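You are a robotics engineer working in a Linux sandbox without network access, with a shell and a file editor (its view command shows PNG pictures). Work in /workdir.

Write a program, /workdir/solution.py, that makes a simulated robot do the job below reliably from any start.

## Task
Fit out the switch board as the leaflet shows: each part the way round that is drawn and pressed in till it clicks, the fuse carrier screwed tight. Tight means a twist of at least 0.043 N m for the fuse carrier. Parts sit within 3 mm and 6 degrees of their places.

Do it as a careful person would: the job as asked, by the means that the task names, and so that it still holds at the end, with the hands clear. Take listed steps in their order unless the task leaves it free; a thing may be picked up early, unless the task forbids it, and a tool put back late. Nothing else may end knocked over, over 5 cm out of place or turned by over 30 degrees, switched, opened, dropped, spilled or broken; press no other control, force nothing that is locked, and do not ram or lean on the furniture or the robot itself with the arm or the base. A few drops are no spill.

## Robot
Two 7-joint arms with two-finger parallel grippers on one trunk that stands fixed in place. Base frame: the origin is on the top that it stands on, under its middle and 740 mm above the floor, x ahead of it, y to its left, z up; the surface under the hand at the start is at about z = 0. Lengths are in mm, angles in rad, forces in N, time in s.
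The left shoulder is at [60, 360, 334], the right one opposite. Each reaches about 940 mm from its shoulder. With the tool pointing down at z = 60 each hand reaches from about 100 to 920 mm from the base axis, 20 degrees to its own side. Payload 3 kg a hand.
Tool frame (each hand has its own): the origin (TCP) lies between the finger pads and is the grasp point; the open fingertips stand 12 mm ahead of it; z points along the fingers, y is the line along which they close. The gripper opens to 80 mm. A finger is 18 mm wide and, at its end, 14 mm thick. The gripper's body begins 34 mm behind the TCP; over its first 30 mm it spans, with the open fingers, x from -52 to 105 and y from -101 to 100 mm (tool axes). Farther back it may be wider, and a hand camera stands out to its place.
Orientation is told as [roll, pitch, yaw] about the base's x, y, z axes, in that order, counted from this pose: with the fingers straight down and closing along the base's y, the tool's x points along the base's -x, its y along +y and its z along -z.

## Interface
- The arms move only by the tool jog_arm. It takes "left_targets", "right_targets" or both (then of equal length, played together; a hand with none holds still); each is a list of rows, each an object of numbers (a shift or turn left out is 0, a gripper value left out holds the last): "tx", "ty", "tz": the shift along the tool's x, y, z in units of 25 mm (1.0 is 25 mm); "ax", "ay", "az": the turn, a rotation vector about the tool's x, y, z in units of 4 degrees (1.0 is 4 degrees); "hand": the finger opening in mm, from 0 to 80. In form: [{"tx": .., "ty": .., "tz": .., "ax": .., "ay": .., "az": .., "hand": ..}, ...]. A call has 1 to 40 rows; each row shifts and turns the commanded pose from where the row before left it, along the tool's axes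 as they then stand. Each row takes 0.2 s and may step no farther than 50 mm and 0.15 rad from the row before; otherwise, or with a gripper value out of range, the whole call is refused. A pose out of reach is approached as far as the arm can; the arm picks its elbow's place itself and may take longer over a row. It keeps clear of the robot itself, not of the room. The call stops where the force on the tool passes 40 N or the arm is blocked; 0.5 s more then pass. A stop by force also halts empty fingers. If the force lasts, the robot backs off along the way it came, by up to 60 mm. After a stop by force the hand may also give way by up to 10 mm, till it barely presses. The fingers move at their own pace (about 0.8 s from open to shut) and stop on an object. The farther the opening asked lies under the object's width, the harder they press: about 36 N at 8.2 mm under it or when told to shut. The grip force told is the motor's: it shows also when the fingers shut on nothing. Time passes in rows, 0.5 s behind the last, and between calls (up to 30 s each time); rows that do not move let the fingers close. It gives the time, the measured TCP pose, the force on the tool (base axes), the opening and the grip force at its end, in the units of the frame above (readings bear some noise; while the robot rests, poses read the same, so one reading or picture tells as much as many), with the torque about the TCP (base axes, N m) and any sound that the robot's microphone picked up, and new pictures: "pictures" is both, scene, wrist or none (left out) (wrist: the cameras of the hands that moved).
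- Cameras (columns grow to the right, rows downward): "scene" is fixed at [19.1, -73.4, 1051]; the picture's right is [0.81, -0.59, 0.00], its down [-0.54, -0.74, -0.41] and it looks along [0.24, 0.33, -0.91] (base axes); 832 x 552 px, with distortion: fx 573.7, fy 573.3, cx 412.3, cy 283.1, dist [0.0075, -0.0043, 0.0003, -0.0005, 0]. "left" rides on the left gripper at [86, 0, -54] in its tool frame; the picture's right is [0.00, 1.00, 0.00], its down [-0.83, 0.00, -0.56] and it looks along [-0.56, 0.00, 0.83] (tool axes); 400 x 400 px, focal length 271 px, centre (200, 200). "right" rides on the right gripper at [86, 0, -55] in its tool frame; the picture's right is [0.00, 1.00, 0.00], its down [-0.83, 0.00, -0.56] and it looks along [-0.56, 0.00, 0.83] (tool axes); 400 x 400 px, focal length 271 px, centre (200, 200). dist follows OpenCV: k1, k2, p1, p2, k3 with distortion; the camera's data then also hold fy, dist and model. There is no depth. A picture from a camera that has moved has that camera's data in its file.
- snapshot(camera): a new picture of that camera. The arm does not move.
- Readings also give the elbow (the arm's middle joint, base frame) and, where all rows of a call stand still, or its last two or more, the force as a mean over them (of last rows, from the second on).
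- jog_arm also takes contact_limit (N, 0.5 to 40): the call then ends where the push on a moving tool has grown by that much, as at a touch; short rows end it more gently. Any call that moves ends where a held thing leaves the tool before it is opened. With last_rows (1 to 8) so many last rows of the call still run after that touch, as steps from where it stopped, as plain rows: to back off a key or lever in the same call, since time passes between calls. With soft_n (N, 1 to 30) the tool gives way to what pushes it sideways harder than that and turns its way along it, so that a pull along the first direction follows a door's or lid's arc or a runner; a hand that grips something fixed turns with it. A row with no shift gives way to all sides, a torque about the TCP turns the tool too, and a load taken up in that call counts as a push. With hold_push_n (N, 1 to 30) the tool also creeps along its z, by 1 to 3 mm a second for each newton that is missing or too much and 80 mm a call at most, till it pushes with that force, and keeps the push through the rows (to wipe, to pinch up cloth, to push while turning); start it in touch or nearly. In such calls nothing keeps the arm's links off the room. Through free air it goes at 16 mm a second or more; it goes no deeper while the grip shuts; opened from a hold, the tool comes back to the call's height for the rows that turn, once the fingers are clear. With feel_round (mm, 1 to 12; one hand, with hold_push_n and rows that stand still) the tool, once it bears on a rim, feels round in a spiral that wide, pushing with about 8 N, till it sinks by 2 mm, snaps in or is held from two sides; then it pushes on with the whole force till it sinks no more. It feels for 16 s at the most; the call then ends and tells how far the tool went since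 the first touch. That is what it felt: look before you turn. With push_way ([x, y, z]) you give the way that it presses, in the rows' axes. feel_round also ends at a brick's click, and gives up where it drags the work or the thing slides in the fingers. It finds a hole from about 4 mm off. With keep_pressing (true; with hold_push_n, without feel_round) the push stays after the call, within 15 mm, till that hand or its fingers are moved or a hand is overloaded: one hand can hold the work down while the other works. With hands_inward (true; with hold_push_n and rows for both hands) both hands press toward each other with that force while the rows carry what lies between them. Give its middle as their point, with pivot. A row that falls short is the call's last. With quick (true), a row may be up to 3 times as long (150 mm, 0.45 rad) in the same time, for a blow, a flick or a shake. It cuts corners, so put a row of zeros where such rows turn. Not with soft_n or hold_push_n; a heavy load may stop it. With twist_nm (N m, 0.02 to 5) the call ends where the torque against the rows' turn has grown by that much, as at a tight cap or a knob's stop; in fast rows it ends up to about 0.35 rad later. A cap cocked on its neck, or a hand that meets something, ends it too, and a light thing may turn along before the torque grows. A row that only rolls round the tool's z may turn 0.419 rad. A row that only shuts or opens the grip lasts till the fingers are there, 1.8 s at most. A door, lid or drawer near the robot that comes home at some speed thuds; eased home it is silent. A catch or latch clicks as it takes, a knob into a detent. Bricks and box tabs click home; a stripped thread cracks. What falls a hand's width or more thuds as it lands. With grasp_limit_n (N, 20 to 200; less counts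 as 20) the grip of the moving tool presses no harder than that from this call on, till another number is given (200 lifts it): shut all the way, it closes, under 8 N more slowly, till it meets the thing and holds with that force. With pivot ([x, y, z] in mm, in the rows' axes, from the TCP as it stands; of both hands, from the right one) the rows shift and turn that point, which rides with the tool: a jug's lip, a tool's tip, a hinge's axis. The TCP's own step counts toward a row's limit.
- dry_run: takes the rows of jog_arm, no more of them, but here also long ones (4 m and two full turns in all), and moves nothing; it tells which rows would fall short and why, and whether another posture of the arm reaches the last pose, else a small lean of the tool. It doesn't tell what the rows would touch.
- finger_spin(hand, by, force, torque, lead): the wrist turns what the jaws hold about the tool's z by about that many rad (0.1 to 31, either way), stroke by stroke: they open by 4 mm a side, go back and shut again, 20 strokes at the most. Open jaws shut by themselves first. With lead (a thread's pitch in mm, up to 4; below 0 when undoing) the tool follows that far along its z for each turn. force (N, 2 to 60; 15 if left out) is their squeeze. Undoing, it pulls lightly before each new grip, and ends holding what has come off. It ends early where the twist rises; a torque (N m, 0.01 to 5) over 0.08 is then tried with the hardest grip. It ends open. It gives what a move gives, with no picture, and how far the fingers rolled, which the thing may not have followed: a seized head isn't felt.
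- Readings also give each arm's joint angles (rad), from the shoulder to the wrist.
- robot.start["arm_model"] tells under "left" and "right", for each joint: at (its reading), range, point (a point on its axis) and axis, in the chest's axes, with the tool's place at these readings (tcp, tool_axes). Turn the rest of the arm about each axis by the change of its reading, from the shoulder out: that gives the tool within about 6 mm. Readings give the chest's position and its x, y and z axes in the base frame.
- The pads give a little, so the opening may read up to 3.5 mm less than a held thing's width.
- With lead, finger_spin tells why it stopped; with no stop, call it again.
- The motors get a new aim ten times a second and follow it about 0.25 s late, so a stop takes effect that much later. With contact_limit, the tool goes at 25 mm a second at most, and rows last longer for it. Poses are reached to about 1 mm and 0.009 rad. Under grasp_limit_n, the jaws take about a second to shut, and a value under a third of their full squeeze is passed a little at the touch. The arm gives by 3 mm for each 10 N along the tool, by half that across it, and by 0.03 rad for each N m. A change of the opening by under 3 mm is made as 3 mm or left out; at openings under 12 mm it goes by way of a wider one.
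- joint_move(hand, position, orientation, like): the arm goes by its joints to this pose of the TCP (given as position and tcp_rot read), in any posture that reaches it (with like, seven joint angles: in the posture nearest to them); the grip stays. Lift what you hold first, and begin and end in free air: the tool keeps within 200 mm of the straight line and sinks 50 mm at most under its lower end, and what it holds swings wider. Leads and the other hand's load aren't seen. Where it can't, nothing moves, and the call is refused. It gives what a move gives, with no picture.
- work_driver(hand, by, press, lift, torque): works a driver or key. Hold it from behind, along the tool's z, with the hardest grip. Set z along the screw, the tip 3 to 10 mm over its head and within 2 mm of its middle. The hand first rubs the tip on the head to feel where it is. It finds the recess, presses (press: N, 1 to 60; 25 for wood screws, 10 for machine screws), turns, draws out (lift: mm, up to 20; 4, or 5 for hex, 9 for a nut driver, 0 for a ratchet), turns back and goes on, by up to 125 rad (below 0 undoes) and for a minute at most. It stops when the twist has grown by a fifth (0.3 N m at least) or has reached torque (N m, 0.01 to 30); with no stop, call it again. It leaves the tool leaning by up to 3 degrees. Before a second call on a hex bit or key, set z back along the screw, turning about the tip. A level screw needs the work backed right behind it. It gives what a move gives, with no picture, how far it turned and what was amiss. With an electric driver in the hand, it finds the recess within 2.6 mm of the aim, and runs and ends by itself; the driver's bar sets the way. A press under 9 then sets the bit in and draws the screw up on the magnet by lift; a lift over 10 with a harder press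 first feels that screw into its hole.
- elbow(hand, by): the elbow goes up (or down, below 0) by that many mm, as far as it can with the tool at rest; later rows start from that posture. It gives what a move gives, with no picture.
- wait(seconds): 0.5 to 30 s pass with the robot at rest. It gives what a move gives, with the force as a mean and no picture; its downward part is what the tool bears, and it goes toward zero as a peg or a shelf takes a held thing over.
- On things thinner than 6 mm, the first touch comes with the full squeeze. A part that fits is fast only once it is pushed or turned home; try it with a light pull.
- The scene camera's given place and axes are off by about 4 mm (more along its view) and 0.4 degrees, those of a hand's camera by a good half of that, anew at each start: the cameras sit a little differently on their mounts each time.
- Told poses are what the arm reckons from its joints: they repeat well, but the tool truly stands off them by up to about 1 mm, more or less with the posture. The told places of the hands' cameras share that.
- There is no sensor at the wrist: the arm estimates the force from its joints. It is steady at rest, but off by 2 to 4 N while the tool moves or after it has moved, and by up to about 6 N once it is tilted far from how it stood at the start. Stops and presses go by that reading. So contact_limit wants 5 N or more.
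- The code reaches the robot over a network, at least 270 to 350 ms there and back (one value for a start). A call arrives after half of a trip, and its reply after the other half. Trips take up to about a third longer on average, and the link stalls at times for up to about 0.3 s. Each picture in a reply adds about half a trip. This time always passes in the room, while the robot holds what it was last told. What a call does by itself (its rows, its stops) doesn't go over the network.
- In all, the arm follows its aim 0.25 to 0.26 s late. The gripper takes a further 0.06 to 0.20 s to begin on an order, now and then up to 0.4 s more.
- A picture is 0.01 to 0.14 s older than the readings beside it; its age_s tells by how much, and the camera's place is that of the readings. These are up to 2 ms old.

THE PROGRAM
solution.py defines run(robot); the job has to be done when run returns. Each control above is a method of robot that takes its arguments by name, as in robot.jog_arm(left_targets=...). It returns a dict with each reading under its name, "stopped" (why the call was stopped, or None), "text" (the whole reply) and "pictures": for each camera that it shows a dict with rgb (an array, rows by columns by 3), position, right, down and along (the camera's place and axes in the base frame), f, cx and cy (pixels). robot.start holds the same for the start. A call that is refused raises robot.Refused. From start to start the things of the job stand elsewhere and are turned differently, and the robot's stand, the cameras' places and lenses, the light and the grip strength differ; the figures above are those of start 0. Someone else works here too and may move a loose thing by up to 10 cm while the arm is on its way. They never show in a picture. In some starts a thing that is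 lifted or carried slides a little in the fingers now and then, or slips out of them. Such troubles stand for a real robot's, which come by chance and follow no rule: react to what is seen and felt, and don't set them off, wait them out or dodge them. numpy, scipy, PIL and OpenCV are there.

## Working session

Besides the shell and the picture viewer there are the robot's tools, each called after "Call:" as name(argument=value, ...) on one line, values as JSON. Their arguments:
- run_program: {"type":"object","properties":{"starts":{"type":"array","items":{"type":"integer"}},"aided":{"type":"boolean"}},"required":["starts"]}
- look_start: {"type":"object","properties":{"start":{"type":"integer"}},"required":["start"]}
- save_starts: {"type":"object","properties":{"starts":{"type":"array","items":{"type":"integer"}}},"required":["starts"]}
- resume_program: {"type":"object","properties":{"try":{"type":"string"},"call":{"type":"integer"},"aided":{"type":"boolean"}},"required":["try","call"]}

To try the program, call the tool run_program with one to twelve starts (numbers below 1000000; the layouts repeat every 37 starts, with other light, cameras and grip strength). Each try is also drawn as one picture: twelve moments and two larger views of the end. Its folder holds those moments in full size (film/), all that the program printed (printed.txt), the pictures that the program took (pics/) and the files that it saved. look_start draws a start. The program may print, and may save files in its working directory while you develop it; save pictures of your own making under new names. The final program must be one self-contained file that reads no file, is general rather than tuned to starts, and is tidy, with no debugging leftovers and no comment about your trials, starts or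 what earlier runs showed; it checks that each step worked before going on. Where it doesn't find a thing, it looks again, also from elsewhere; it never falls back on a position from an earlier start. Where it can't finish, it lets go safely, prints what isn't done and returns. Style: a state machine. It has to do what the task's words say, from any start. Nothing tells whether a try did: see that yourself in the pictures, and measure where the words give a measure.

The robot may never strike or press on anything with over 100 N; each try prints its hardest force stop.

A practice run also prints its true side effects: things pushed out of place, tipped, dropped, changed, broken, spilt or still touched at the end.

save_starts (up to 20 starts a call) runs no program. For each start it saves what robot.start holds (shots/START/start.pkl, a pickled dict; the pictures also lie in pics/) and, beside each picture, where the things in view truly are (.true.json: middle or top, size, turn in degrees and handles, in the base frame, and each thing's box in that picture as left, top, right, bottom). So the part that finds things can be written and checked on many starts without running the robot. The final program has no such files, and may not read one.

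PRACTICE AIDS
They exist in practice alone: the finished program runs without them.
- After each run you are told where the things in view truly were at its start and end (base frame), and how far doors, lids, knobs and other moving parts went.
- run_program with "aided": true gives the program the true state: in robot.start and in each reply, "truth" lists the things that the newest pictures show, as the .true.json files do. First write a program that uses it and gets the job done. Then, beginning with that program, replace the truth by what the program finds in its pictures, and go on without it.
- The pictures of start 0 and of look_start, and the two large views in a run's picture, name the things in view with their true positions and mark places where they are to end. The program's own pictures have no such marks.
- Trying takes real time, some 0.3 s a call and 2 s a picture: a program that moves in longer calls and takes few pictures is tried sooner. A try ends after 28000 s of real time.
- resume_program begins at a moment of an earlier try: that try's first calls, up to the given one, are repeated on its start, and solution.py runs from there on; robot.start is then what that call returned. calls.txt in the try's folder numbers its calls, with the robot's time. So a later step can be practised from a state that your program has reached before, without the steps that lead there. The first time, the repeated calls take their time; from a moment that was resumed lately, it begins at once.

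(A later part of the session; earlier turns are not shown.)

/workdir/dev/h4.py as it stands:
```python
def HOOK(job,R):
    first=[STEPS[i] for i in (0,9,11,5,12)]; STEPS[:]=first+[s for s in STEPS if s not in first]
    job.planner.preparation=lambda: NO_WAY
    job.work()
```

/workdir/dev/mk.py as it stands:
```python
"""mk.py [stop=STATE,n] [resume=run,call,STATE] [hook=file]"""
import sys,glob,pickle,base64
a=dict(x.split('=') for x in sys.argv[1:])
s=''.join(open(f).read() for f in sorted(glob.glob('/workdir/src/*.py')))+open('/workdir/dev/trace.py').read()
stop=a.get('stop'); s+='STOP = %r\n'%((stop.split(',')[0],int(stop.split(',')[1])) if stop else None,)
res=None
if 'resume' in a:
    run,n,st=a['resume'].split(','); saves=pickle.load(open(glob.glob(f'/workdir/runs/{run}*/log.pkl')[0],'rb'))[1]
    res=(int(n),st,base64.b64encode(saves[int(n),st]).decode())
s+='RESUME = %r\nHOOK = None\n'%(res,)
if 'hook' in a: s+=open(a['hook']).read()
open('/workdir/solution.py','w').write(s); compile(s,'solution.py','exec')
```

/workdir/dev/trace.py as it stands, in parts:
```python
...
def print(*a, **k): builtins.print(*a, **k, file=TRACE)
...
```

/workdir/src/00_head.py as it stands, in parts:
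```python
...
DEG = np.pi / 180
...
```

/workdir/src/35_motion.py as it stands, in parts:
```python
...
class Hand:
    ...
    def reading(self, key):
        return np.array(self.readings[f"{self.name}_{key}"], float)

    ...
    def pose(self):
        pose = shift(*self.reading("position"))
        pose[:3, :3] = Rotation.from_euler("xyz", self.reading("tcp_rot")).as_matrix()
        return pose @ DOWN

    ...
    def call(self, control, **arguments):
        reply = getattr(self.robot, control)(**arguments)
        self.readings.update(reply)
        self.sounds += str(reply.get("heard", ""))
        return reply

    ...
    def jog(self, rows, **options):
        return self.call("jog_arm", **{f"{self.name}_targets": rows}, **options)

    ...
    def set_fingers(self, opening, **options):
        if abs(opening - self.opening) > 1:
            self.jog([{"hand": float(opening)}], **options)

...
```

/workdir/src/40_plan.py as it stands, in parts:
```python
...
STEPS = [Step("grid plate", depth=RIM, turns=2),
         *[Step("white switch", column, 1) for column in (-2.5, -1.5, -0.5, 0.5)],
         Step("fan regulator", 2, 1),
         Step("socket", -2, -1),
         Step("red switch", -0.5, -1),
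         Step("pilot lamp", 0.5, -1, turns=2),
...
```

Call:
run_program(starts=[8], aided=true)

```text
start 8: the program crashed; ended at 0 s after 0 calls; force stops 0; side effects: none; picture: runs/021_start8/film.png
truly, at the start (base frame, mm): wooden back box middle [358.0, 112.0, 25.0], turned -80.0 degrees; grid plate middle [435.0, 378.0, 8.0], turned 94.0 degrees; white switch middle [299.0, -167.0, 11.0], turned 3.0 degrees; white switch middle [174.0, -104.0, 11.0], turned 76.0 degrees; white switch middle [568.0, -213.0, 11.0], turned 167.0 degrees; white switch middle [376.0, -187.0, 11.0], turned 180.0 degrees; fan regulator middle [414.0, -114.0, 22.0], turned -25.0 degrees; socket module middle [494.0, 156.0, 16.0], turned 94.0 degrees; red switch middle [129.0, -34.0, 11.0], turned 118.0 degrees; pilot lamp middle [72.0, -123.0, 11.0], turned -98.0 degrees; fuse holder middle [284.0, -41.0, 11.0], turned -179.0 degrees; charging port middle [187.0, 47.0, 11.0], turned -92.0 degrees; fuse carrier middle [240.0, 283.0, 8.0], turned 91.0 degrees; regulator knob middle [200.0, 229.0, 8.0], turned -102.0 degrees; leaflet middle [642.0, 108.0, 133.0], turned -93.0 degrees; key cap middle [356.0, -295.0, 7.0], turned -113.0 degrees
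truly, at the end (base frame, mm): wooden back box middle [358.0, 112.0, 25.0], turned -80.0 degrees; grid plate middle [435.0, 378.0, 8.0], turned 94.0 degrees; white switch middle [299.0, -167.0, 11.0], turned 3.0 degrees; white switch middle [174.0, -104.0, 11.0], turned 76.0 degrees; white switch middle [568.0, -213.0, 11.0], turned 167.0 degrees; white switch middle [376.0, -187.0, 11.0], turned 180.0 degrees; fan regulator middle [414.0, -114.0, 22.0], turned -25.0 degrees; socket module middle [494.0, 156.0, 16.0], turned 94.0 degrees; red switch middle [129.0, -34.0, 11.0], turned 118.0 degrees; pilot lamp middle [72.0, -123.0, 11.0], turned -98.0 degrees; fuse holder middle [284.0, -41.0, 11.0], turned -179.0 degrees; charging port middle [187.0, 47.0, 11.0], turned -92.0 degrees; fuse carrier middle [240.0, 283.0, 8.0], turned 91.0 degrees; regulator knob middle [200.0, 229.0, 8.0], turned -102.0 degrees; leaflet middle [642.0, 108.0, 133.0], turned -93.0 degrees; key cap middle [356.0, -295.0, 7.0], turned -113.0 degrees
Traceback (most recent call last):
  File "solution.py", line 2093, in run
    HOOK(job, R) if HOOK else job.work()
    ~~~~^^^^^^^^
  File "solution.py", line 2107, in HOOK
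    job.work()
    ~~~~~~~~^^
  File "solution.py", line 1699, in work
    state = getattr(self, state.name.lower())()
  File "solution.py", line 2068, in go
    R.state = st.name; R.saves[R.n, st.name] = dumps(self); c = time.process_time(); n0 = len(FITS)
                                               ~~~~~^^^^^^
  File "solution.py", line 2018, in dumps
    f = io.BytesIO(); _P(f).dump(o); return zlib.compress(f.getvalue())
                      ~~~~~~~~~~^^^
AttributeError: Can't get local object 'HOOK.<locals>.<lambda>'
Traceback (most recent call last):
  File "solution.py", line 2097, in run
    R.saves[R.n, 'LAST'] = dumps(job)
                           ~~~~~^^^^^
  File "solution.py", line 2018, in dumps
    f = io.BytesIO(); _P(f).dump(o); return zlib.compress(f.getvalue())
                      ~~~~~~~~~~^^^
AttributeError: Can't get local object 'HOOK.<locals>.<lambda>'
```

```bash
cd /workdir && sed -i 's/job.planner.preparation=lambda: NO_WAY/Planner.preparation=lambda s: NO_WAY/' dev/h4.py && python3 dev/mk.py stop=CHOOSE,5 hook=dev/h4.py
```

```text
(no output)
```

Call:
run_program(starts=[8], aided=true)

```text
start 8: the program ran to its end; ended at 439 s after 212 calls; force stops 0; side effects: none; picture: runs/022_start8/film.png
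truly, at the start (base frame, mm): wooden back box middle [358.0, 112.0, 25.0], turned -80.0 degrees; grid plate middle [435.0, 378.0, 8.0], turned 94.0 degrees; white switch middle [299.0, -167.0, 11.0], turned 3.0 degrees; white switch middle [174.0, -104.0, 11.0], turned 76.0 degrees; white switch middle [568.0, -213.0, 11.0], turned 167.0 degrees; white switch middle [376.0, -187.0, 11.0], turned 180.0 degrees; fan regulator middle [414.0, -114.0, 22.0], turned -25.0 degrees; socket module middle [494.0, 156.0, 16.0], turned 94.0 degrees; red switch middle [129.0, -34.0, 11.0], turned 118.0 degrees; pilot lamp middle [72.0, -123.0, 11.0], turned -98.0 degrees; fuse holder middle [284.0, -41.0, 11.0], turned -179.0 degrees; charging port middle [187.0, 47.0, 11.0], turned -92.0 degrees; fuse carrier middle [240.0, 283.0, 8.0], turned 91.0 degrees; regulator knob middle [200.0, 229.0, 8.0], turned -102.0 degrees; leaflet middle [642.0, 108.0, 133.0], turned -93.0 degrees; key cap middle [356.0, -295.0, 7.0], turned -113.0 degrees
truly, at the end (base frame, mm): wooden back box middle [358.0, 112.0, 25.0], turned -80.0 degrees; grid plate middle [358.0, 112.0, 50.0], turned 100.0 degrees; white switch middle [299.0, -167.0, 11.0], turned 3.0 degrees; white switch middle [174.0, -104.0, 11.0], turned 76.0 degrees; white switch middle [568.0, -213.0, 11.0], turned 167.0 degrees; white switch middle [376.0, -187.0, 11.0], turned 180.0 degrees; fan regulator middle [313.0, 152.0, 58.0], turned 100.0 degrees; socket module middle [494.0, 156.0, 16.0], turned 94.0 degrees; red switch middle [129.0, -34.0, 11.0], turned 118.0 degrees; pilot lamp middle [72.0, -123.0, 11.0], turned -98.0 degrees; fuse holder middle [388.0, 153.0, 53.0], turned 100.0 degrees; charging port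 middle [187.0, 47.0, 11.0], turned -92.0 degrees; fuse carrier middle [388.0, 153.0, 67.0], turned -144.0 degrees; regulator knob middle [313.0, 152.0, 77.0], turned -132.0 degrees; fuse stand middle [263.0, 385.0, 12.0], turned -90.0 degrees; leaflet middle [642.0, 108.0, 133.0], turned -93.0 degrees
END #202 438s fitted 5 cpu 18
```

```bash
cd /workdir && sed 's/\[(.*//' runs/022_start8/trace.txt | cut -c1-1000 | sed -n '/FETCH fuse carrier/,$p'; python3 dev/show.py 022
```

```text
#103 201s FETCH fuse carrier
FETCH: the right arm refused a move: it found no way there; nothing moved
#105 207s RECOVER fuse carrier
   way 2.7 fuse carrier [239. 284.   8.] right HAND_OVER tilt 0 w 16.0 cpu 0.1
#105 207s FETCH fuse carrier
FETCH: the right arm refused a move: it found no way there; nothing moved
#106 209s RECOVER fuse carrier
   way 3.1 fuse carrier [239. 284.   8.] right HAND_OVER tilt 0 w 16.0 cpu 0.1
#106 209s FETCH fuse carrier
FETCH: the right arm refused a move: it found no way there; nothing moved
#109 216s RECOVER fuse carrier
   way 2.1 fuse carrier [239. 284.   8.] right SET_DOWN tilt 16 w 16.0 cpu 0.9
#109 216s FETCH fuse carrier
   #113 follow fuse carrier True [ 0.7  -0.62] [ 1.34 -1.19 -0.03] 0.4 
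   #115 follow fuse carrier True [ 0.73 -0.46] [ 0.02  0.08 -0.03] 0.8 
#118 231s SET_DOWN fuse carrier
   #120 grip [0.58] [-0.82  0.12  0.42] [-0.01 -0.03  0.04]
   way 0.4 fuse carrier [479. 279.   8.] left HAND_OVER tilt 0 w 16.0 cpu 0.1
#124 243s FETCH fuse carrier
   #129 follow fuse carrier True [ 0.67 -0.57] [ 0.94  0.7  -0.05] 0.4 
   #131 follow fuse carrier True [ 0.64 -0.3 ] [ 0.    0.37 -0.03] 1.2 
#134 265s HAND_OVER fuse carrier
   #136 grip [0.81] [ 0.19 -0.4  -0.12] [-0.    0.64 -0.23]
   #146 grip [0.85 0.05] [-0.42  0.38  0.94] [-0.12 -1.13 -0.  ]
   fits [0.81 0.63 0.71 0.85 0.05]
#146 284s INSERT fuse carrier
   #150 grip [ 0.71 -0.32] [0.37 0.02 0.28] [ 0.03 -0.52  0.  ]
   #150 follow board True [0.7] [-0.24 -0.74  0.06] 0.4 
   #152 grip [ 0.85 -0.17] [ 0.01 -0.03 -0.54] [0.06 1.25 0.  ]
   #152 follow board True [0.77] [-0.   -0.24  0.17] 0.1 
   entered [ 0.47  0.43  1.78 -0.    0.   -0.  ]
#154 302s SCREW fuse carrier
   #155 finger_spin None {'fingers rolled': 12.008, 'strokes': 5} F [-0.4, -0.4, 0.5] w 25.2
   spun -0.5276855176483792 clock: 347.4
left_position: [249.6, 630.6, 450.3]
left_tcp_rot: [0.0, -0.002, 0.96]
left_force: [3.2, 1.0, -0.7]
left_mean force: [3.22, 1.08, -0.71]
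left_wrist_torque: [-0.25, 0.19, 0.23]
left_gripper_width: 36.8
left_gripper_force: 0.0
left_joint angles: [0.347, -1.22, -0.733, 2.356, -0.707, 1.822, 0.798]
left_elbow: [-180.0, 505.9, 500.2]
right_position: [389.4, 152.7, 86.9]
right_tcp_rot: [0.0, -0.026, 1.269]
right_force: [-0.4, -0.4, 0.5]
right_mean force: [-0.24, -0.36, 0.51]
right_wrist_torque: [0.01, -0.02, 0.05]
right_gripper_width: 25.2
right_gripper_force: 0.0
right_joint angles: [0.937, 0.538, 0.061, 2.009, -0.044, 0.571, -0.243]
right_elbow: [193.9, -169.8, 563.0]
chest position: [-0.0, 0.2, 334.2]
chest axes: [[1.0, 0.0, 0.0], [0.0, 1.0, 0.0], [0.0, 0.0, 1.0]]
fingers rolled: 12.008
strokes: 5
   #156 finger_spin the twist at the wrist rose to the torque asked for {'fingers rolled': 0.209, 'strokes': 2} F [0.3, -0.1, 1.7] w 25.2
   spun -0.7245879247993798 clock: 360.1
left_position: [249.5, 630.6, 450.3]
left_tcp_rot: [0.0, -0.002, 0.96]
left_force: [3.1, 1.1, -0.7]
left_mean force: [3.19, 1.14, -0.78]
left_wrist_torque: [-0.26, 0.17, 0.22]
left_gripper_width: 36.8
left_gripper_force: 0.0
left_joint angles: [0.347, -1.22, -0.733, 2.356, -0.707, 1.822, 0.798]
left_elbow: [-180.0, 505.9, 500.2]
right_position: [389.5, 152.8, 86.7]
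right_tcp_rot: [0.01, -0.023, 0.876]
right_force: [0.3, -0.1, 1.7]
right_mean force: [0.52, -0.23, 1.72]
right_wrist_torque: [-0.12, 0.0, 0.07]
right_gripper_width: 25.2
right_gripper_force: 0.1
right_joint angles: [1.004, 0.538, -0.005, 2.007, 0.017, 0.574, 0.108]
right_elbow: [185.1, -163.8, 563.1]
chest position: [-0.0, 0.2, 334.2]
chest axes: [[1.0, 0.0, 0.0], [0.0, 1.0, 0.0], [0.0, 0.0, 1.0]]
fingers rolled: 0.209
strokes: 2
stopped: the twist at the wrist rose to the torque asked for
   #157 finger_spin the twist at the wrist rose to the torque asked for {'fingers rolled': 0.035, 'strokes': 2} F [0.0, -1.6, 0.7] w 25.2
   spun -0.9251919417461494 clock: 371.4
left_position: [249.5, 630.6, 450.3]
left_tcp_rot: [0.0, -0.002, 0.96]
left_force: [3.2, 1.1, -0.7]
left_mean force: [3.18, 1.16, -0.74]
left_wrist_torque: [-0.26, 0.17, 0.21]
left_gripper_width: 36.8
left_gripper_force: 0.1
left_joint angles: [0.347, -1.22, -0.733, 2.356, -0.707, 1.822, 0.798]
left_elbow: [-180.0, 505.9, 500.2]
right_position: [389.4, 152.9, 86.5]
right_tcp_rot: [0.01, -0.021, 0.857]
right_force: [0.0, -1.6, 0.7]
right_mean force: [0.06, -1.73, 0.68]
right_wrist_torque: [0.11, -0.03, -0.04]
right_gripper_width: 25.2
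right_gripper_force: 0.0
right_joint angles: [1.004, 0.539, -0.003, 2.007, 0.016, 0.574, 0.129]
right_elbow: [185.8, -164.1, 562.7]
chest position: [-0.0, 0.2, 334.2]
chest axes: [[1.0, 0.0, 0.0], [0.0, 1.0, 0.0], [0.0, 0.0, 1.0]]
fingers rolled: 0.035
strokes: 2
stopped: the twist at the wrist rose to the torque asked for
#159 373s VERIFY fuse carrier
   way 0.3 fan regulator [ 416. -115.   21.] right INSERT tilt 0 w 46.0 cpu 0.0
#159 373s FETCH fan regulator
   #162 follow fan regulator True [ 0.83 -0.8 ] [-0.39  0.25  0.34] 0.2 
   #164 follow fan regulator True [ 0.73 -0.71] [-0.09  0.34  0.13] 0.1 
#167 388s INSERT fan regulator
   #170 grip [ 0.65 -0.6 ] [ 0.93  0.06 -0.08] [ 0.05 -0.49 -0.11]
   #170 follow board True [0.71] [ 0.67  0.96 -0.04] 0.1 
   #172 grip [ 0.63 -0.62] [0.31 0.33 0.26] [0.   0.34 0.1 ]
   #172 follow board True [0.69] [-0.25 -0.1  -0.09] 0.1 
   entered [-0.54 -0.36  1.47  0.    0.    0.01]
   #179 jog_arm None {'heard': 'snap'} F [-2.1, -3.9, 23.0] w 45.2
   pressed [-0.5  -0.56  0.08 -0.    0.01  0.  ] snap
#182 410s VERIFY fan regulator
   way 0.3 knob [200. 230.   8.] right INSERT tilt 0 w 27.0 cpu 0.3
#182 410s FETCH knob
   #185 follow knob True [ 0.74 -0.76] [ 0.98 -0.2  -0.05] 4.2 
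   #187 follow knob True [ 0.66 -0.78] [ 0.12 -0.18 -0.1 ] 0.8 
#190 422s INSERT knob
   #192 grip [ 0.59 -0.72] [-1.41 -0.05  0.05] [-0.02  1.29 -0.  ]
   #192 follow board True [0.76] [0.53 0.   0.42] 0.1 
   #194 grip [ 0.67 -0.69] [-0.2   0.01  0.75] [-0.04 -0.45 -0.  ]
   #194 follow board True [0.69] [-0.13 -0.12 -0.15] 0.1 
   entered [ 0.88  0.04  0.07 -0.   -0.   -0.  ]
   #199 jog_arm None {'heard': 'snap'} F [-3.4, -5.2, 19.9] w 26.1
   pressed [ 1.08  0.06 -1.23  0.    0.   -0.  ] snap
#202 438s VERIFY knob
END #202 438s fitted 5 cpu 18
== 022_start8
  Ri Su Fe In Ve:plat Fe Se Fe Ha In Ve:hold Fe
#103 FETCH: the right arm refused a move: it found no way there; nothing moved
  Re Fe
#105 FETCH: the right arm refused a move: it found no way there; nothing moved
  Re Fe
#106 FETCH: the right arm refused a move: it found no way there; nothing moved
  Re Fe Se Fe Ha In Sc
#155 left_position: [249.6, 630.6, 450.3]
#155 left_tcp_rot: [0.0, -0.002, 0.96]
#155 left_force: [3.2, 1.0, -0.7]
#155 left_mean force: [3.22, 1.08, -0.71]
#155 left_wrist_torque: [-0.25, 0.19, 0.23]
#155 left_gripper_width: 36.8
#155 left_gripper_force: 0.0
#155 left_joint angles: [0.347, -1.22, -0.733, 2.356, -0.707, 1.822, 0.798]
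#155 left_elbow: [-180.0, 505.9, 500.2]
#155 right_position: [389.4, 152.7, 86.9]
#155 right_tcp_rot: [0.0, -0.026, 1.269]
#155 right_force: [-0.4, -0.4, 0.5]
#155 right_mean force: [-0.24, -0.36, 0.51]
#155 right_wrist_torque: [0.01, -0.02, 0.05]
#155 right_gripper_width: 25.2
#155 right_gripper_force: 0.0
#155 right_joint angles: [0.937, 0.538, 0.061, 2.009, -0.044, 0.571, -0.243]
#155 right_elbow: [193.9, -169.8, 563.0]
#155 chest position: [-0.0, 0.2, 334.2]
#155 chest axes: [[1.0, 0.0, 0.0], [0.0, 1.0, 0.0], [0.0, 0.0, 1.0]]
#155 fingers rolled: 12.008
#155 strokes: 5
#156 left_position: [249.5, 630.6, 450.3]
#156 left_tcp_rot: [0.0, -0.002, 0.96]
#156 left_force: [3.1, 1.1, -0.7]
#156 left_mean force: [3.19, 1.14, -0.78]
#156 left_wrist_torque: [-0.26, 0.17, 0.22]
#156 left_gripper_width: 36.8
#156 left_gripper_force: 0.0
#156 left_joint angles: [0.347, -1.22, -0.733, 2.356, -0.707, 1.822, 0.798]
#156 left_elbow: [-180.0, 505.9, 500.2]
#156 right_position: [389.5, 152.8, 86.7]
#156 right_tcp_rot: [0.01, -0.023, 0.876]
#156 right_force: [0.3, -0.1, 1.7]
#156 right_mean force: [0.52, -0.23, 1.72]
#156 right_wrist_torque: [-0.12, 0.0, 0.07]
#156 right_gripper_width: 25.2
#156 right_gripper_force: 0.1
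#156 right_joint angles: [1.004, 0.538, -0.005, 2.007, 0.017, 0.574, 0.108]
#156 right_elbow: [185.1, -163.8, 563.1]
#156 chest position: [-0.0, 0.2, 334.2]
#156 chest axes: [[1.0, 0.0, 0.0], [0.0, 1.0, 0.0], [0.0, 0.0, 1.0]]
#156 fingers rolled: 0.209
#156 strokes: 2
#156 stopped: the twist at the wrist rose to the torque asked for
#157 left_position: [249.5, 630.6, 450.3]
#157 left_tcp_rot: [0.0, -0.002, 0.96]
#157 left_force: [3.2, 1.1, -0.7]
#157 left_mean force: [3.18, 1.16, -0.74]
#157 left_wrist_torque: [-0.26, 0.17, 0.21]
#157 left_gripper_width: 36.8
#157 left_gripper_force: 0.1
#157 left_joint angles: [0.347, -1.22, -0.733, 2.356, -0.707, 1.822, 0.798]
#157 left_elbow: [-180.0, 505.9, 500.2]
#157 right_position: [389.4, 152.9, 86.5]
#157 right_tcp_rot: [0.01, -0.021, 0.857]
#157 right_force: [0.0, -1.6, 0.7]
#157 right_mean force: [0.06, -1.73, 0.68]
#157 right_wrist_torque: [0.11, -0.03, -0.04]
#157 right_gripper_width: 25.2
#157 right_gripper_force: 0.0
#157 right_joint angles: [1.004, 0.539, -0.003, 2.007, 0.016, 0.574, 0.129]
#157 right_elbow: [185.8, -164.1, 562.7]
#157 chest position: [-0.0, 0.2, 334.2]
#157 chest axes: [[1.0, 0.0, 0.0], [0.0, 1.0, 0.0], [0.0, 0.0, 1.0]]
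#157 fingers rolled: 0.035
#157 strokes: 2
#157 stopped: the twist at the wrist rose to the torque asked for
  Ve:carr Fe In Ve:regu Fe In Ve:knob
#202 END #202 438s fitted 5 cpu 18
```

View /workdir/runs/022_start8/film.png

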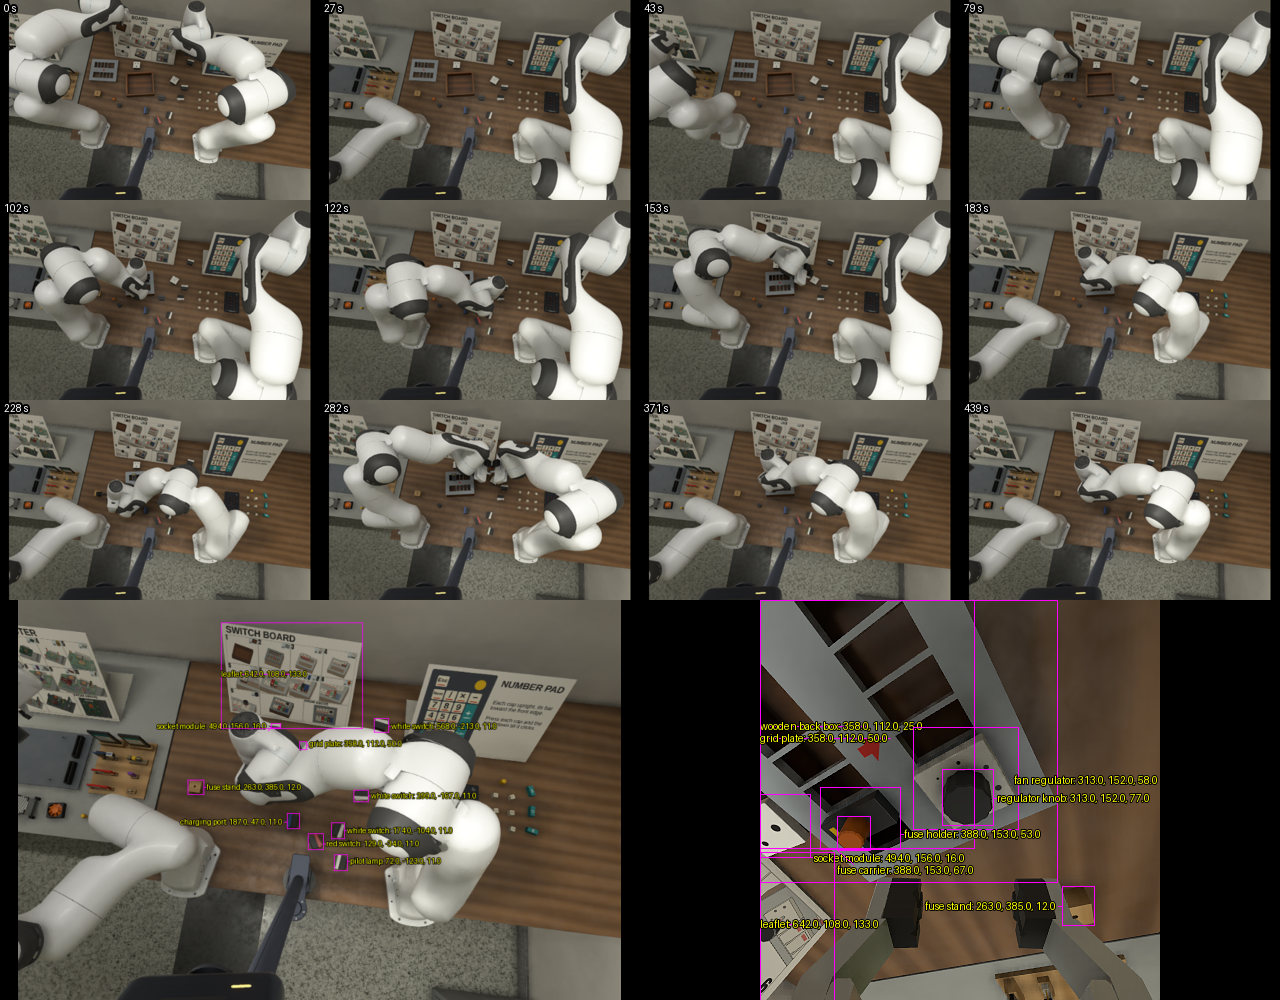

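```bash
cd /workdir
cat > dev/h5.py <<'EOF'
def HOOK(job,R):
    h=job.worker
    def show(tag):
        r=h.call('wait',seconds=0.5); R.snapshot(camera=h.name)
        t=[t for t in R.truth if 'carrier' in t['name']]; b=[t for t in R.truth if 'box' in t['name']]
        print(tag,'hand %.2f'%(h.reading('tcp_rot')[2]/DEG),'tz',h.reading('wrist_torque'),'w',h.opening,[(x['yaw'],x['centre']) for x in t+b],h.sounds)
    show('open'); h.set_fingers(0); show('shut')
    for k in range(14):
        h.jog([{'az':0.25 if k<6 else 1.0}]); show(k)
    h.set_fingers(26); show('open')
EOF
python3 dev/mk.py resume=022,154,SCREW hook=dev/h5.py; grep -n finger_spin runs/022_start8/calls.txt | cut -c1-200
```

```text
155:155 347.4 s finger_spin
156:156 360.1 s finger_spin
157:157 371.4 s finger_spin
```

Call:
resume_program(try="022_start8", call=156, aided=true)

```text
start 8: the program ran to its end; ended at 405 s after 50 calls; force stops 0; side effects: none; picture: runs/023_start8/film.png
truly, at the start (base frame, mm): wooden back box middle [358.0, 112.0, 25.0], turned -80.0 degrees; grid plate middle [435.0, 378.0, 8.0], turned 94.0 degrees; white switch middle [299.0, -167.0, 11.0], turned 3.0 degrees; white switch middle [174.0, -104.0, 11.0], turned 76.0 degrees; white switch middle [568.0, -213.0, 11.0], turned 167.0 degrees; white switch middle [376.0, -187.0, 11.0], turned 180.0 degrees; fan regulator middle [414.0, -114.0, 22.0], turned -25.0 degrees; socket module middle [494.0, 156.0, 16.0], turned 94.0 degrees; red switch middle [129.0, -34.0, 11.0], turned 118.0 degrees; pilot lamp middle [72.0, -123.0, 11.0], turned -98.0 degrees; fuse holder middle [284.0, -41.0, 11.0], turned -179.0 degrees; charging port middle [187.0, 47.0, 11.0], turned -92.0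 degrees; fuse carrier middle [240.0, 283.0, 8.0], turned 91.0 degrees; regulator knob middle [200.0, 229.0, 8.0], turned -102.0 degrees; leaflet middle [642.0, 108.0, 133.0], turned -93.0 degrees; key cap middle [356.0, -295.0, 7.0], turned -113.0 degrees
truly, at the end (base frame, mm): wooden back box middle [358.0, 113.0, 25.0], turned -80.0 degrees; grid plate middle [358.0, 113.0, 50.0], turned 100.0 degrees; white switch middle [174.0, -104.0, 11.0], turned 76.0 degrees; white switch middle [568.0, -213.0, 11.0], turned 167.0 degrees; socket module middle [494.0, 156.0, 16.0], turned 94.0 degrees; red switch middle [129.0, -34.0, 11.0], turned 118.0 degrees; pilot lamp middle [72.0, -123.0, 11.0], turned -98.0 degrees; fuse holder middle [389.0, 154.0, 53.0], turned 99.0 degrees; charging port middle [187.0, 47.0, 11.0], turned -92.0 degrees; fuse carrier middle [390.0, 154.0, 67.0], turned -134.0 degrees; regulator knob middle [200.0, 229.0, 8.0], turned -102.0 degrees; leaflet middle [642.0, 108.0, 133.0], turned -93.0 degrees; fuse stand middle [263.0, 385.0, 12.0], turned -90.0 degrees; network card middle [329.0, 694.0, 36.0], turned 180.0 degrees; drive middle [382.0, 595.0, 58.0], turned -180.0 degrees; drive middle [382.0, 695.0, 58.0], turned -180.0 degrees
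END #204 405s fitted 2 cpu 1
```

```bash
cd /workdir && grep -v '#' runs/023_start8/trace.txt | cut -c1-200; sed -n 150,160p runs/023_start8/calls.txt
```

```text
open hand 44.52 tz [ 0.02 -0.16  0.15] w 24.9 [(-128.0, [388.0, 154.0, 67.0]), (-80.0, [358.0, 113.0, 25.0])] 
shut hand 44.52 tz [-0.03 -0.17  0.17] w 14.8 [(-128.0, [388.0, 154.0, 67.0]), (-80.0, [358.0, 113.0, 25.0])] 
0 hand 43.60 tz [-0.04 -0.11  0.11] w 14.8 [(-129.0, [388.0, 154.0, 67.0]), (-80.0, [358.0, 113.0, 25.0])] 
1 hand 42.69 tz [-0.09 -0.05  0.05] w 14.8 [(-130.0, [388.0, 154.0, 67.0]), (-80.0, [358.0, 113.0, 25.0])] 
2 hand 41.83 tz [-0.12 -0.17  0.04] w 14.8 [(-131.0, [388.0, 154.0, 67.0]), (-80.0, [358.0, 113.0, 25.0])] 
3 hand 40.79 tz [-0.11 -0.18  0.01] w 14.8 [(-132.0, [388.0, 154.0, 67.0]), (-80.0, [358.0, 113.0, 25.0])] 
4 hand 39.94 tz [-0.01  0.11 -0.01] w 14.8 [(-132.0, [388.0, 154.0, 67.0]), (-80.0, [358.0, 113.0, 25.0])] 
5 hand 39.08 tz [-0.12 -0.05  0.01] w 14.8 [(-133.0, [388.0, 154.0, 67.0]), (-80.0, [358.0, 113.0, 25.0])] 
6 hand 35.12 tz [-0.16 -0.15  0.1 ] w 14.8 [(-133.0, [388.0, 154.0, 67.0]), (-80.0, [358.0, 113.0, 25.0])] 
7 hand 30.77 tz [0.07 0.01 0.08] w 14.8 [(-133.0, [388.0, 154.0, 67.0]), (-80.0, [358.0, 113.0, 25.0])] 
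8 hand 26.99 tz [ 0.13 -0.17  0.15] w 14.5 [(-134.0, [389.0, 154.0, 67.0]), (-80.0, [358.0, 113.0, 25.0])] 
9 hand 23.20 tz [-0.05 -0.03  0.26] w 14.8 [(-134.0, [389.0, 154.0, 67.0]), (-80.0, [358.0, 113.0, 25.0])] 
10 hand 19.08 tz [-0.13 -0.11  0.07] w 14.5 [(-133.0, [389.0, 154.0, 67.0]), (-80.0, [358.0, 113.0, 25.0])] 
11 hand 15.01 tz [-0.05 -0.3   0.16] w 14.8 [(-133.0, [389.0, 154.0, 67.0]), (-80.0, [358.0, 113.0, 25.0])] 
12 hand 10.89 tz [-0.08  0.03  0.2 ] w 14.8 [(-133.0, [389.0, 154.0, 67.0]), (-80.0, [358.0, 113.0, 25.0])] 
13 hand 6.88 tz [-0.24 -0.09  0.15] w 14.5 [(-134.0, [390.0, 154.0, 67.0]), (-80.0, [358.0, 113.0, 25.0])] 
open hand 6.88 tz [-0.15 -0.05 -0.01] w 25.5 [(-134.0, [390.0, 154.0, 67.0]), (-80.0, [358.0, 113.0, 25.0])] 
150 291.0 s snapshot
151 293.5 s jog_arm
152 293.9 s snapshot
153 295.6 s jog_arm
154 298.3 s jog_arm
155 342.4 s finger_spin
156 355.4 s finger_spin
157 356.9 s wait
158 357.2 s snapshot
159 358.7 s jog_arm
160 360.0 s wait
```

```bash
cd /workdir && cat > dev/h5.py <<'EOF'
def HOOK(job,R):
    h=job.worker
    def show(tag):
        R.snapshot(camera=h.name)
        t=[t for t in R.truth if 'carrier' in t['name']]; b=[t for t in R.truth if 'box' in t['name']]
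        print(tag,'z %.1f'%h.pose[2,3],'w',h.opening,[(x['yaw'],x['centre']) for x in t+b],h.sounds)
    show('open')
    for f,t in ((15,.02),(15,.02),(15,.03),(15,.045),(15,.06),(15,.075),(25,.075),(25,.1),(25,.15),(25,.2),(25,.3),(25,.5),(60,1.)):
        r=h.call('finger_spin',hand=h.name,by=1.0,force=f,torque=t,lead=1.0); show((f,t,r['fingers rolled'],r['strokes'],r['stopped'],r['clock']))
EOF
python3 dev/mk.py resume=022,154,SCREW hook=dev/h5.py
```

```text
(no output)
```

Call:
resume_program(try="022_start8", call=155, aided=true)

```text
start 8: the program ran to its end; ended at 505 s after 27 calls; force stops 0; side effects: none; picture: runs/024_start8/film.png
truly, at the start (base frame, mm): wooden back box middle [358.0, 112.0, 25.0], turned -80.0 degrees; grid plate middle [435.0, 378.0, 8.0], turned 94.0 degrees; white switch middle [299.0, -167.0, 11.0], turned 3.0 degrees; white switch middle [174.0, -104.0, 11.0], turned 76.0 degrees; white switch middle [568.0, -213.0, 11.0], turned 167.0 degrees; white switch middle [376.0, -187.0, 11.0], turned 180.0 degrees; fan regulator middle [414.0, -114.0, 22.0], turned -25.0 degrees; socket module middle [494.0, 156.0, 16.0], turned 94.0 degrees; red switch middle [129.0, -34.0, 11.0], turned 118.0 degrees; pilot lamp middle [72.0, -123.0, 11.0], turned -98.0 degrees; fuse holder middle [284.0, -41.0, 11.0], turned -179.0 degrees; charging port middle [187.0, 47.0, 11.0], turned -92.0 degrees; fuse carrier middle [240.0, 283.0, 8.0], turned 91.0 degrees; regulator knob middle [200.0, 229.0, 8.0], turned -102.0 degrees; leaflet middle [642.0, 108.0, 133.0], turned -93.0 degrees; key cap middle [356.0, -295.0, 7.0], turned -113.0 degrees
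truly, at the end (base frame, mm): wooden back box middle [358.0, 112.0, 25.0], turned -80.0 degrees; grid plate middle [358.0, 112.0, 50.0], turned 100.0 degrees; white switch middle [299.0, -167.0, 11.0], turned 3.0 degrees; white switch middle [174.0, -104.0, 11.0], turned 76.0 degrees; white switch middle [568.0, -213.0, 11.0], turned 167.0 degrees; fan regulator middle [414.0, -114.0, 22.0], turned -25.0 degrees; socket module middle [494.0, 156.0, 16.0], turned 94.0 degrees; red switch middle [129.0, -34.0, 11.0], turned 118.0 degrees; pilot lamp middle [72.0, -123.0, 11.0], turned -98.0 degrees; fuse holder middle [388.0, 154.0, 53.0], turned 100.0 degrees; charging port middle [187.0, 47.0, 11.0], turned -92.0 degrees; fuse carrier middle [388.0, 153.0, 67.0], turned -133.0 degrees; regulator knob middle [200.0, 229.0, 8.0], turned -102.0 degrees; leaflet middle [642.0, 108.0, 133.0], turned -93.0 degrees; fuse stand middle [263.0, 385.0, 12.0], turned -90.0 degrees; network card middle [329.0, 694.0, 36.0], turned 180.0 degrees
END #181 505s fitted 2 cpu 1
```

```bash
cd /workdir && grep -v '#' runs/024_start8/trace.txt | cut -c1-260
```

```text
open z 86.7 w 25.2 [(-100.0, [388.0, 154.0, 67.0]), (-80.0, [358.0, 113.0, 25.0])] 
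(15, 0.02, 0.035, 2, 'the twist at the wrist rose to the torque asked for', 355.4) z 86.6 w 25.2 [(-113.0, [388.0, 154.0, 67.0]), (-80.0, [358.0, 113.0, 25.0])] 
(15, 0.02, 0.035, 2, 'the twist at the wrist rose to the torque asked for', 367.4) z 86.3 w 24.9 [(-116.0, [388.0, 154.0, 67.0]), (-80.0, [358.0, 113.0, 25.0])] 
(15, 0.03, 0.0, 2, 'the twist at the wrist rose to the torque asked for', 379.8) z 86.0 w 24.9 [(-117.0, [388.0, 154.0, 67.0]), (-80.0, [358.0, 113.0, 25.0])] 
(15, 0.045, 0.035, 2, 'the twist at the wrist rose to the torque asked for', 391.7) z 85.9 w 24.9 [(-120.0, [388.0, 154.0, 67.0]), (-80.0, [358.0, 113.0, 25.0])] 
(15, 0.06, 0.035, 2, 'the twist at the wrist rose to the torque asked for', 404.7) z 85.7 w 24.9 [(-125.0, [388.0, 154.0, 67.0]), (-80.0, [358.0, 113.0, 25.0])] 
(15, 0.075, 0.035, 2, 'the twist at the wrist rose to the torque asked for', 416.8) z 85.5 w 24.9 [(-130.0, [388.0, 154.0, 67.0]), (-80.0, [358.0, 113.0, 25.0])] 
(25, 0.075, 0.035, 2, 'the twist at the wrist rose to the torque asked for', 429.0) z 85.4 w 24.9 [(-130.0, [388.0, 154.0, 67.0]), (-80.0, [358.0, 113.0, 25.0])] 
(25, 0.1, 0.035, 2, 'the twist at the wrist rose to the torque asked for', 441.2) z 85.3 w 24.9 [(-131.0, [388.0, 154.0, 67.0]), (-80.0, [358.0, 113.0, 25.0])] 
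(25, 0.15, 0.035, 2, 'the twist at the wrist rose to the torque asked for', 453.4) z 85.2 w 24.9 [(-131.0, [388.0, 154.0, 67.0]), (-80.0, [358.0, 113.0, 25.0])] 
(25, 0.2, 0.297, 2, 'the twist at the wrist rose to the torque asked for', 467.1) z 85.1 w 24.9 [(-129.0, [388.0, 154.0, 67.0]), (-80.0, [358.0, 113.0, 25.0])] 
(25, 0.3, 0.995, 1, None, 475.2) z 85.3 w 25.2 [(-133.0, [388.0, 154.0, 67.0]), (-80.0, [358.0, 113.0, 25.0])] 
(25, 0.5, 0.995, 1, None, 490.3) z 85.0 w 24.9 [(-133.0, [388.0, 154.0, 67.0]), (-80.0, [358.0, 113.0, 25.0])] 
(60, 1.0, 0.995, 1, None, 504.6) z 84.9 w 24.9 [(-133.0, [388.0, 153.0, 67.0]), (-80.0, [358.0, 112.0, 25.0])] 
```

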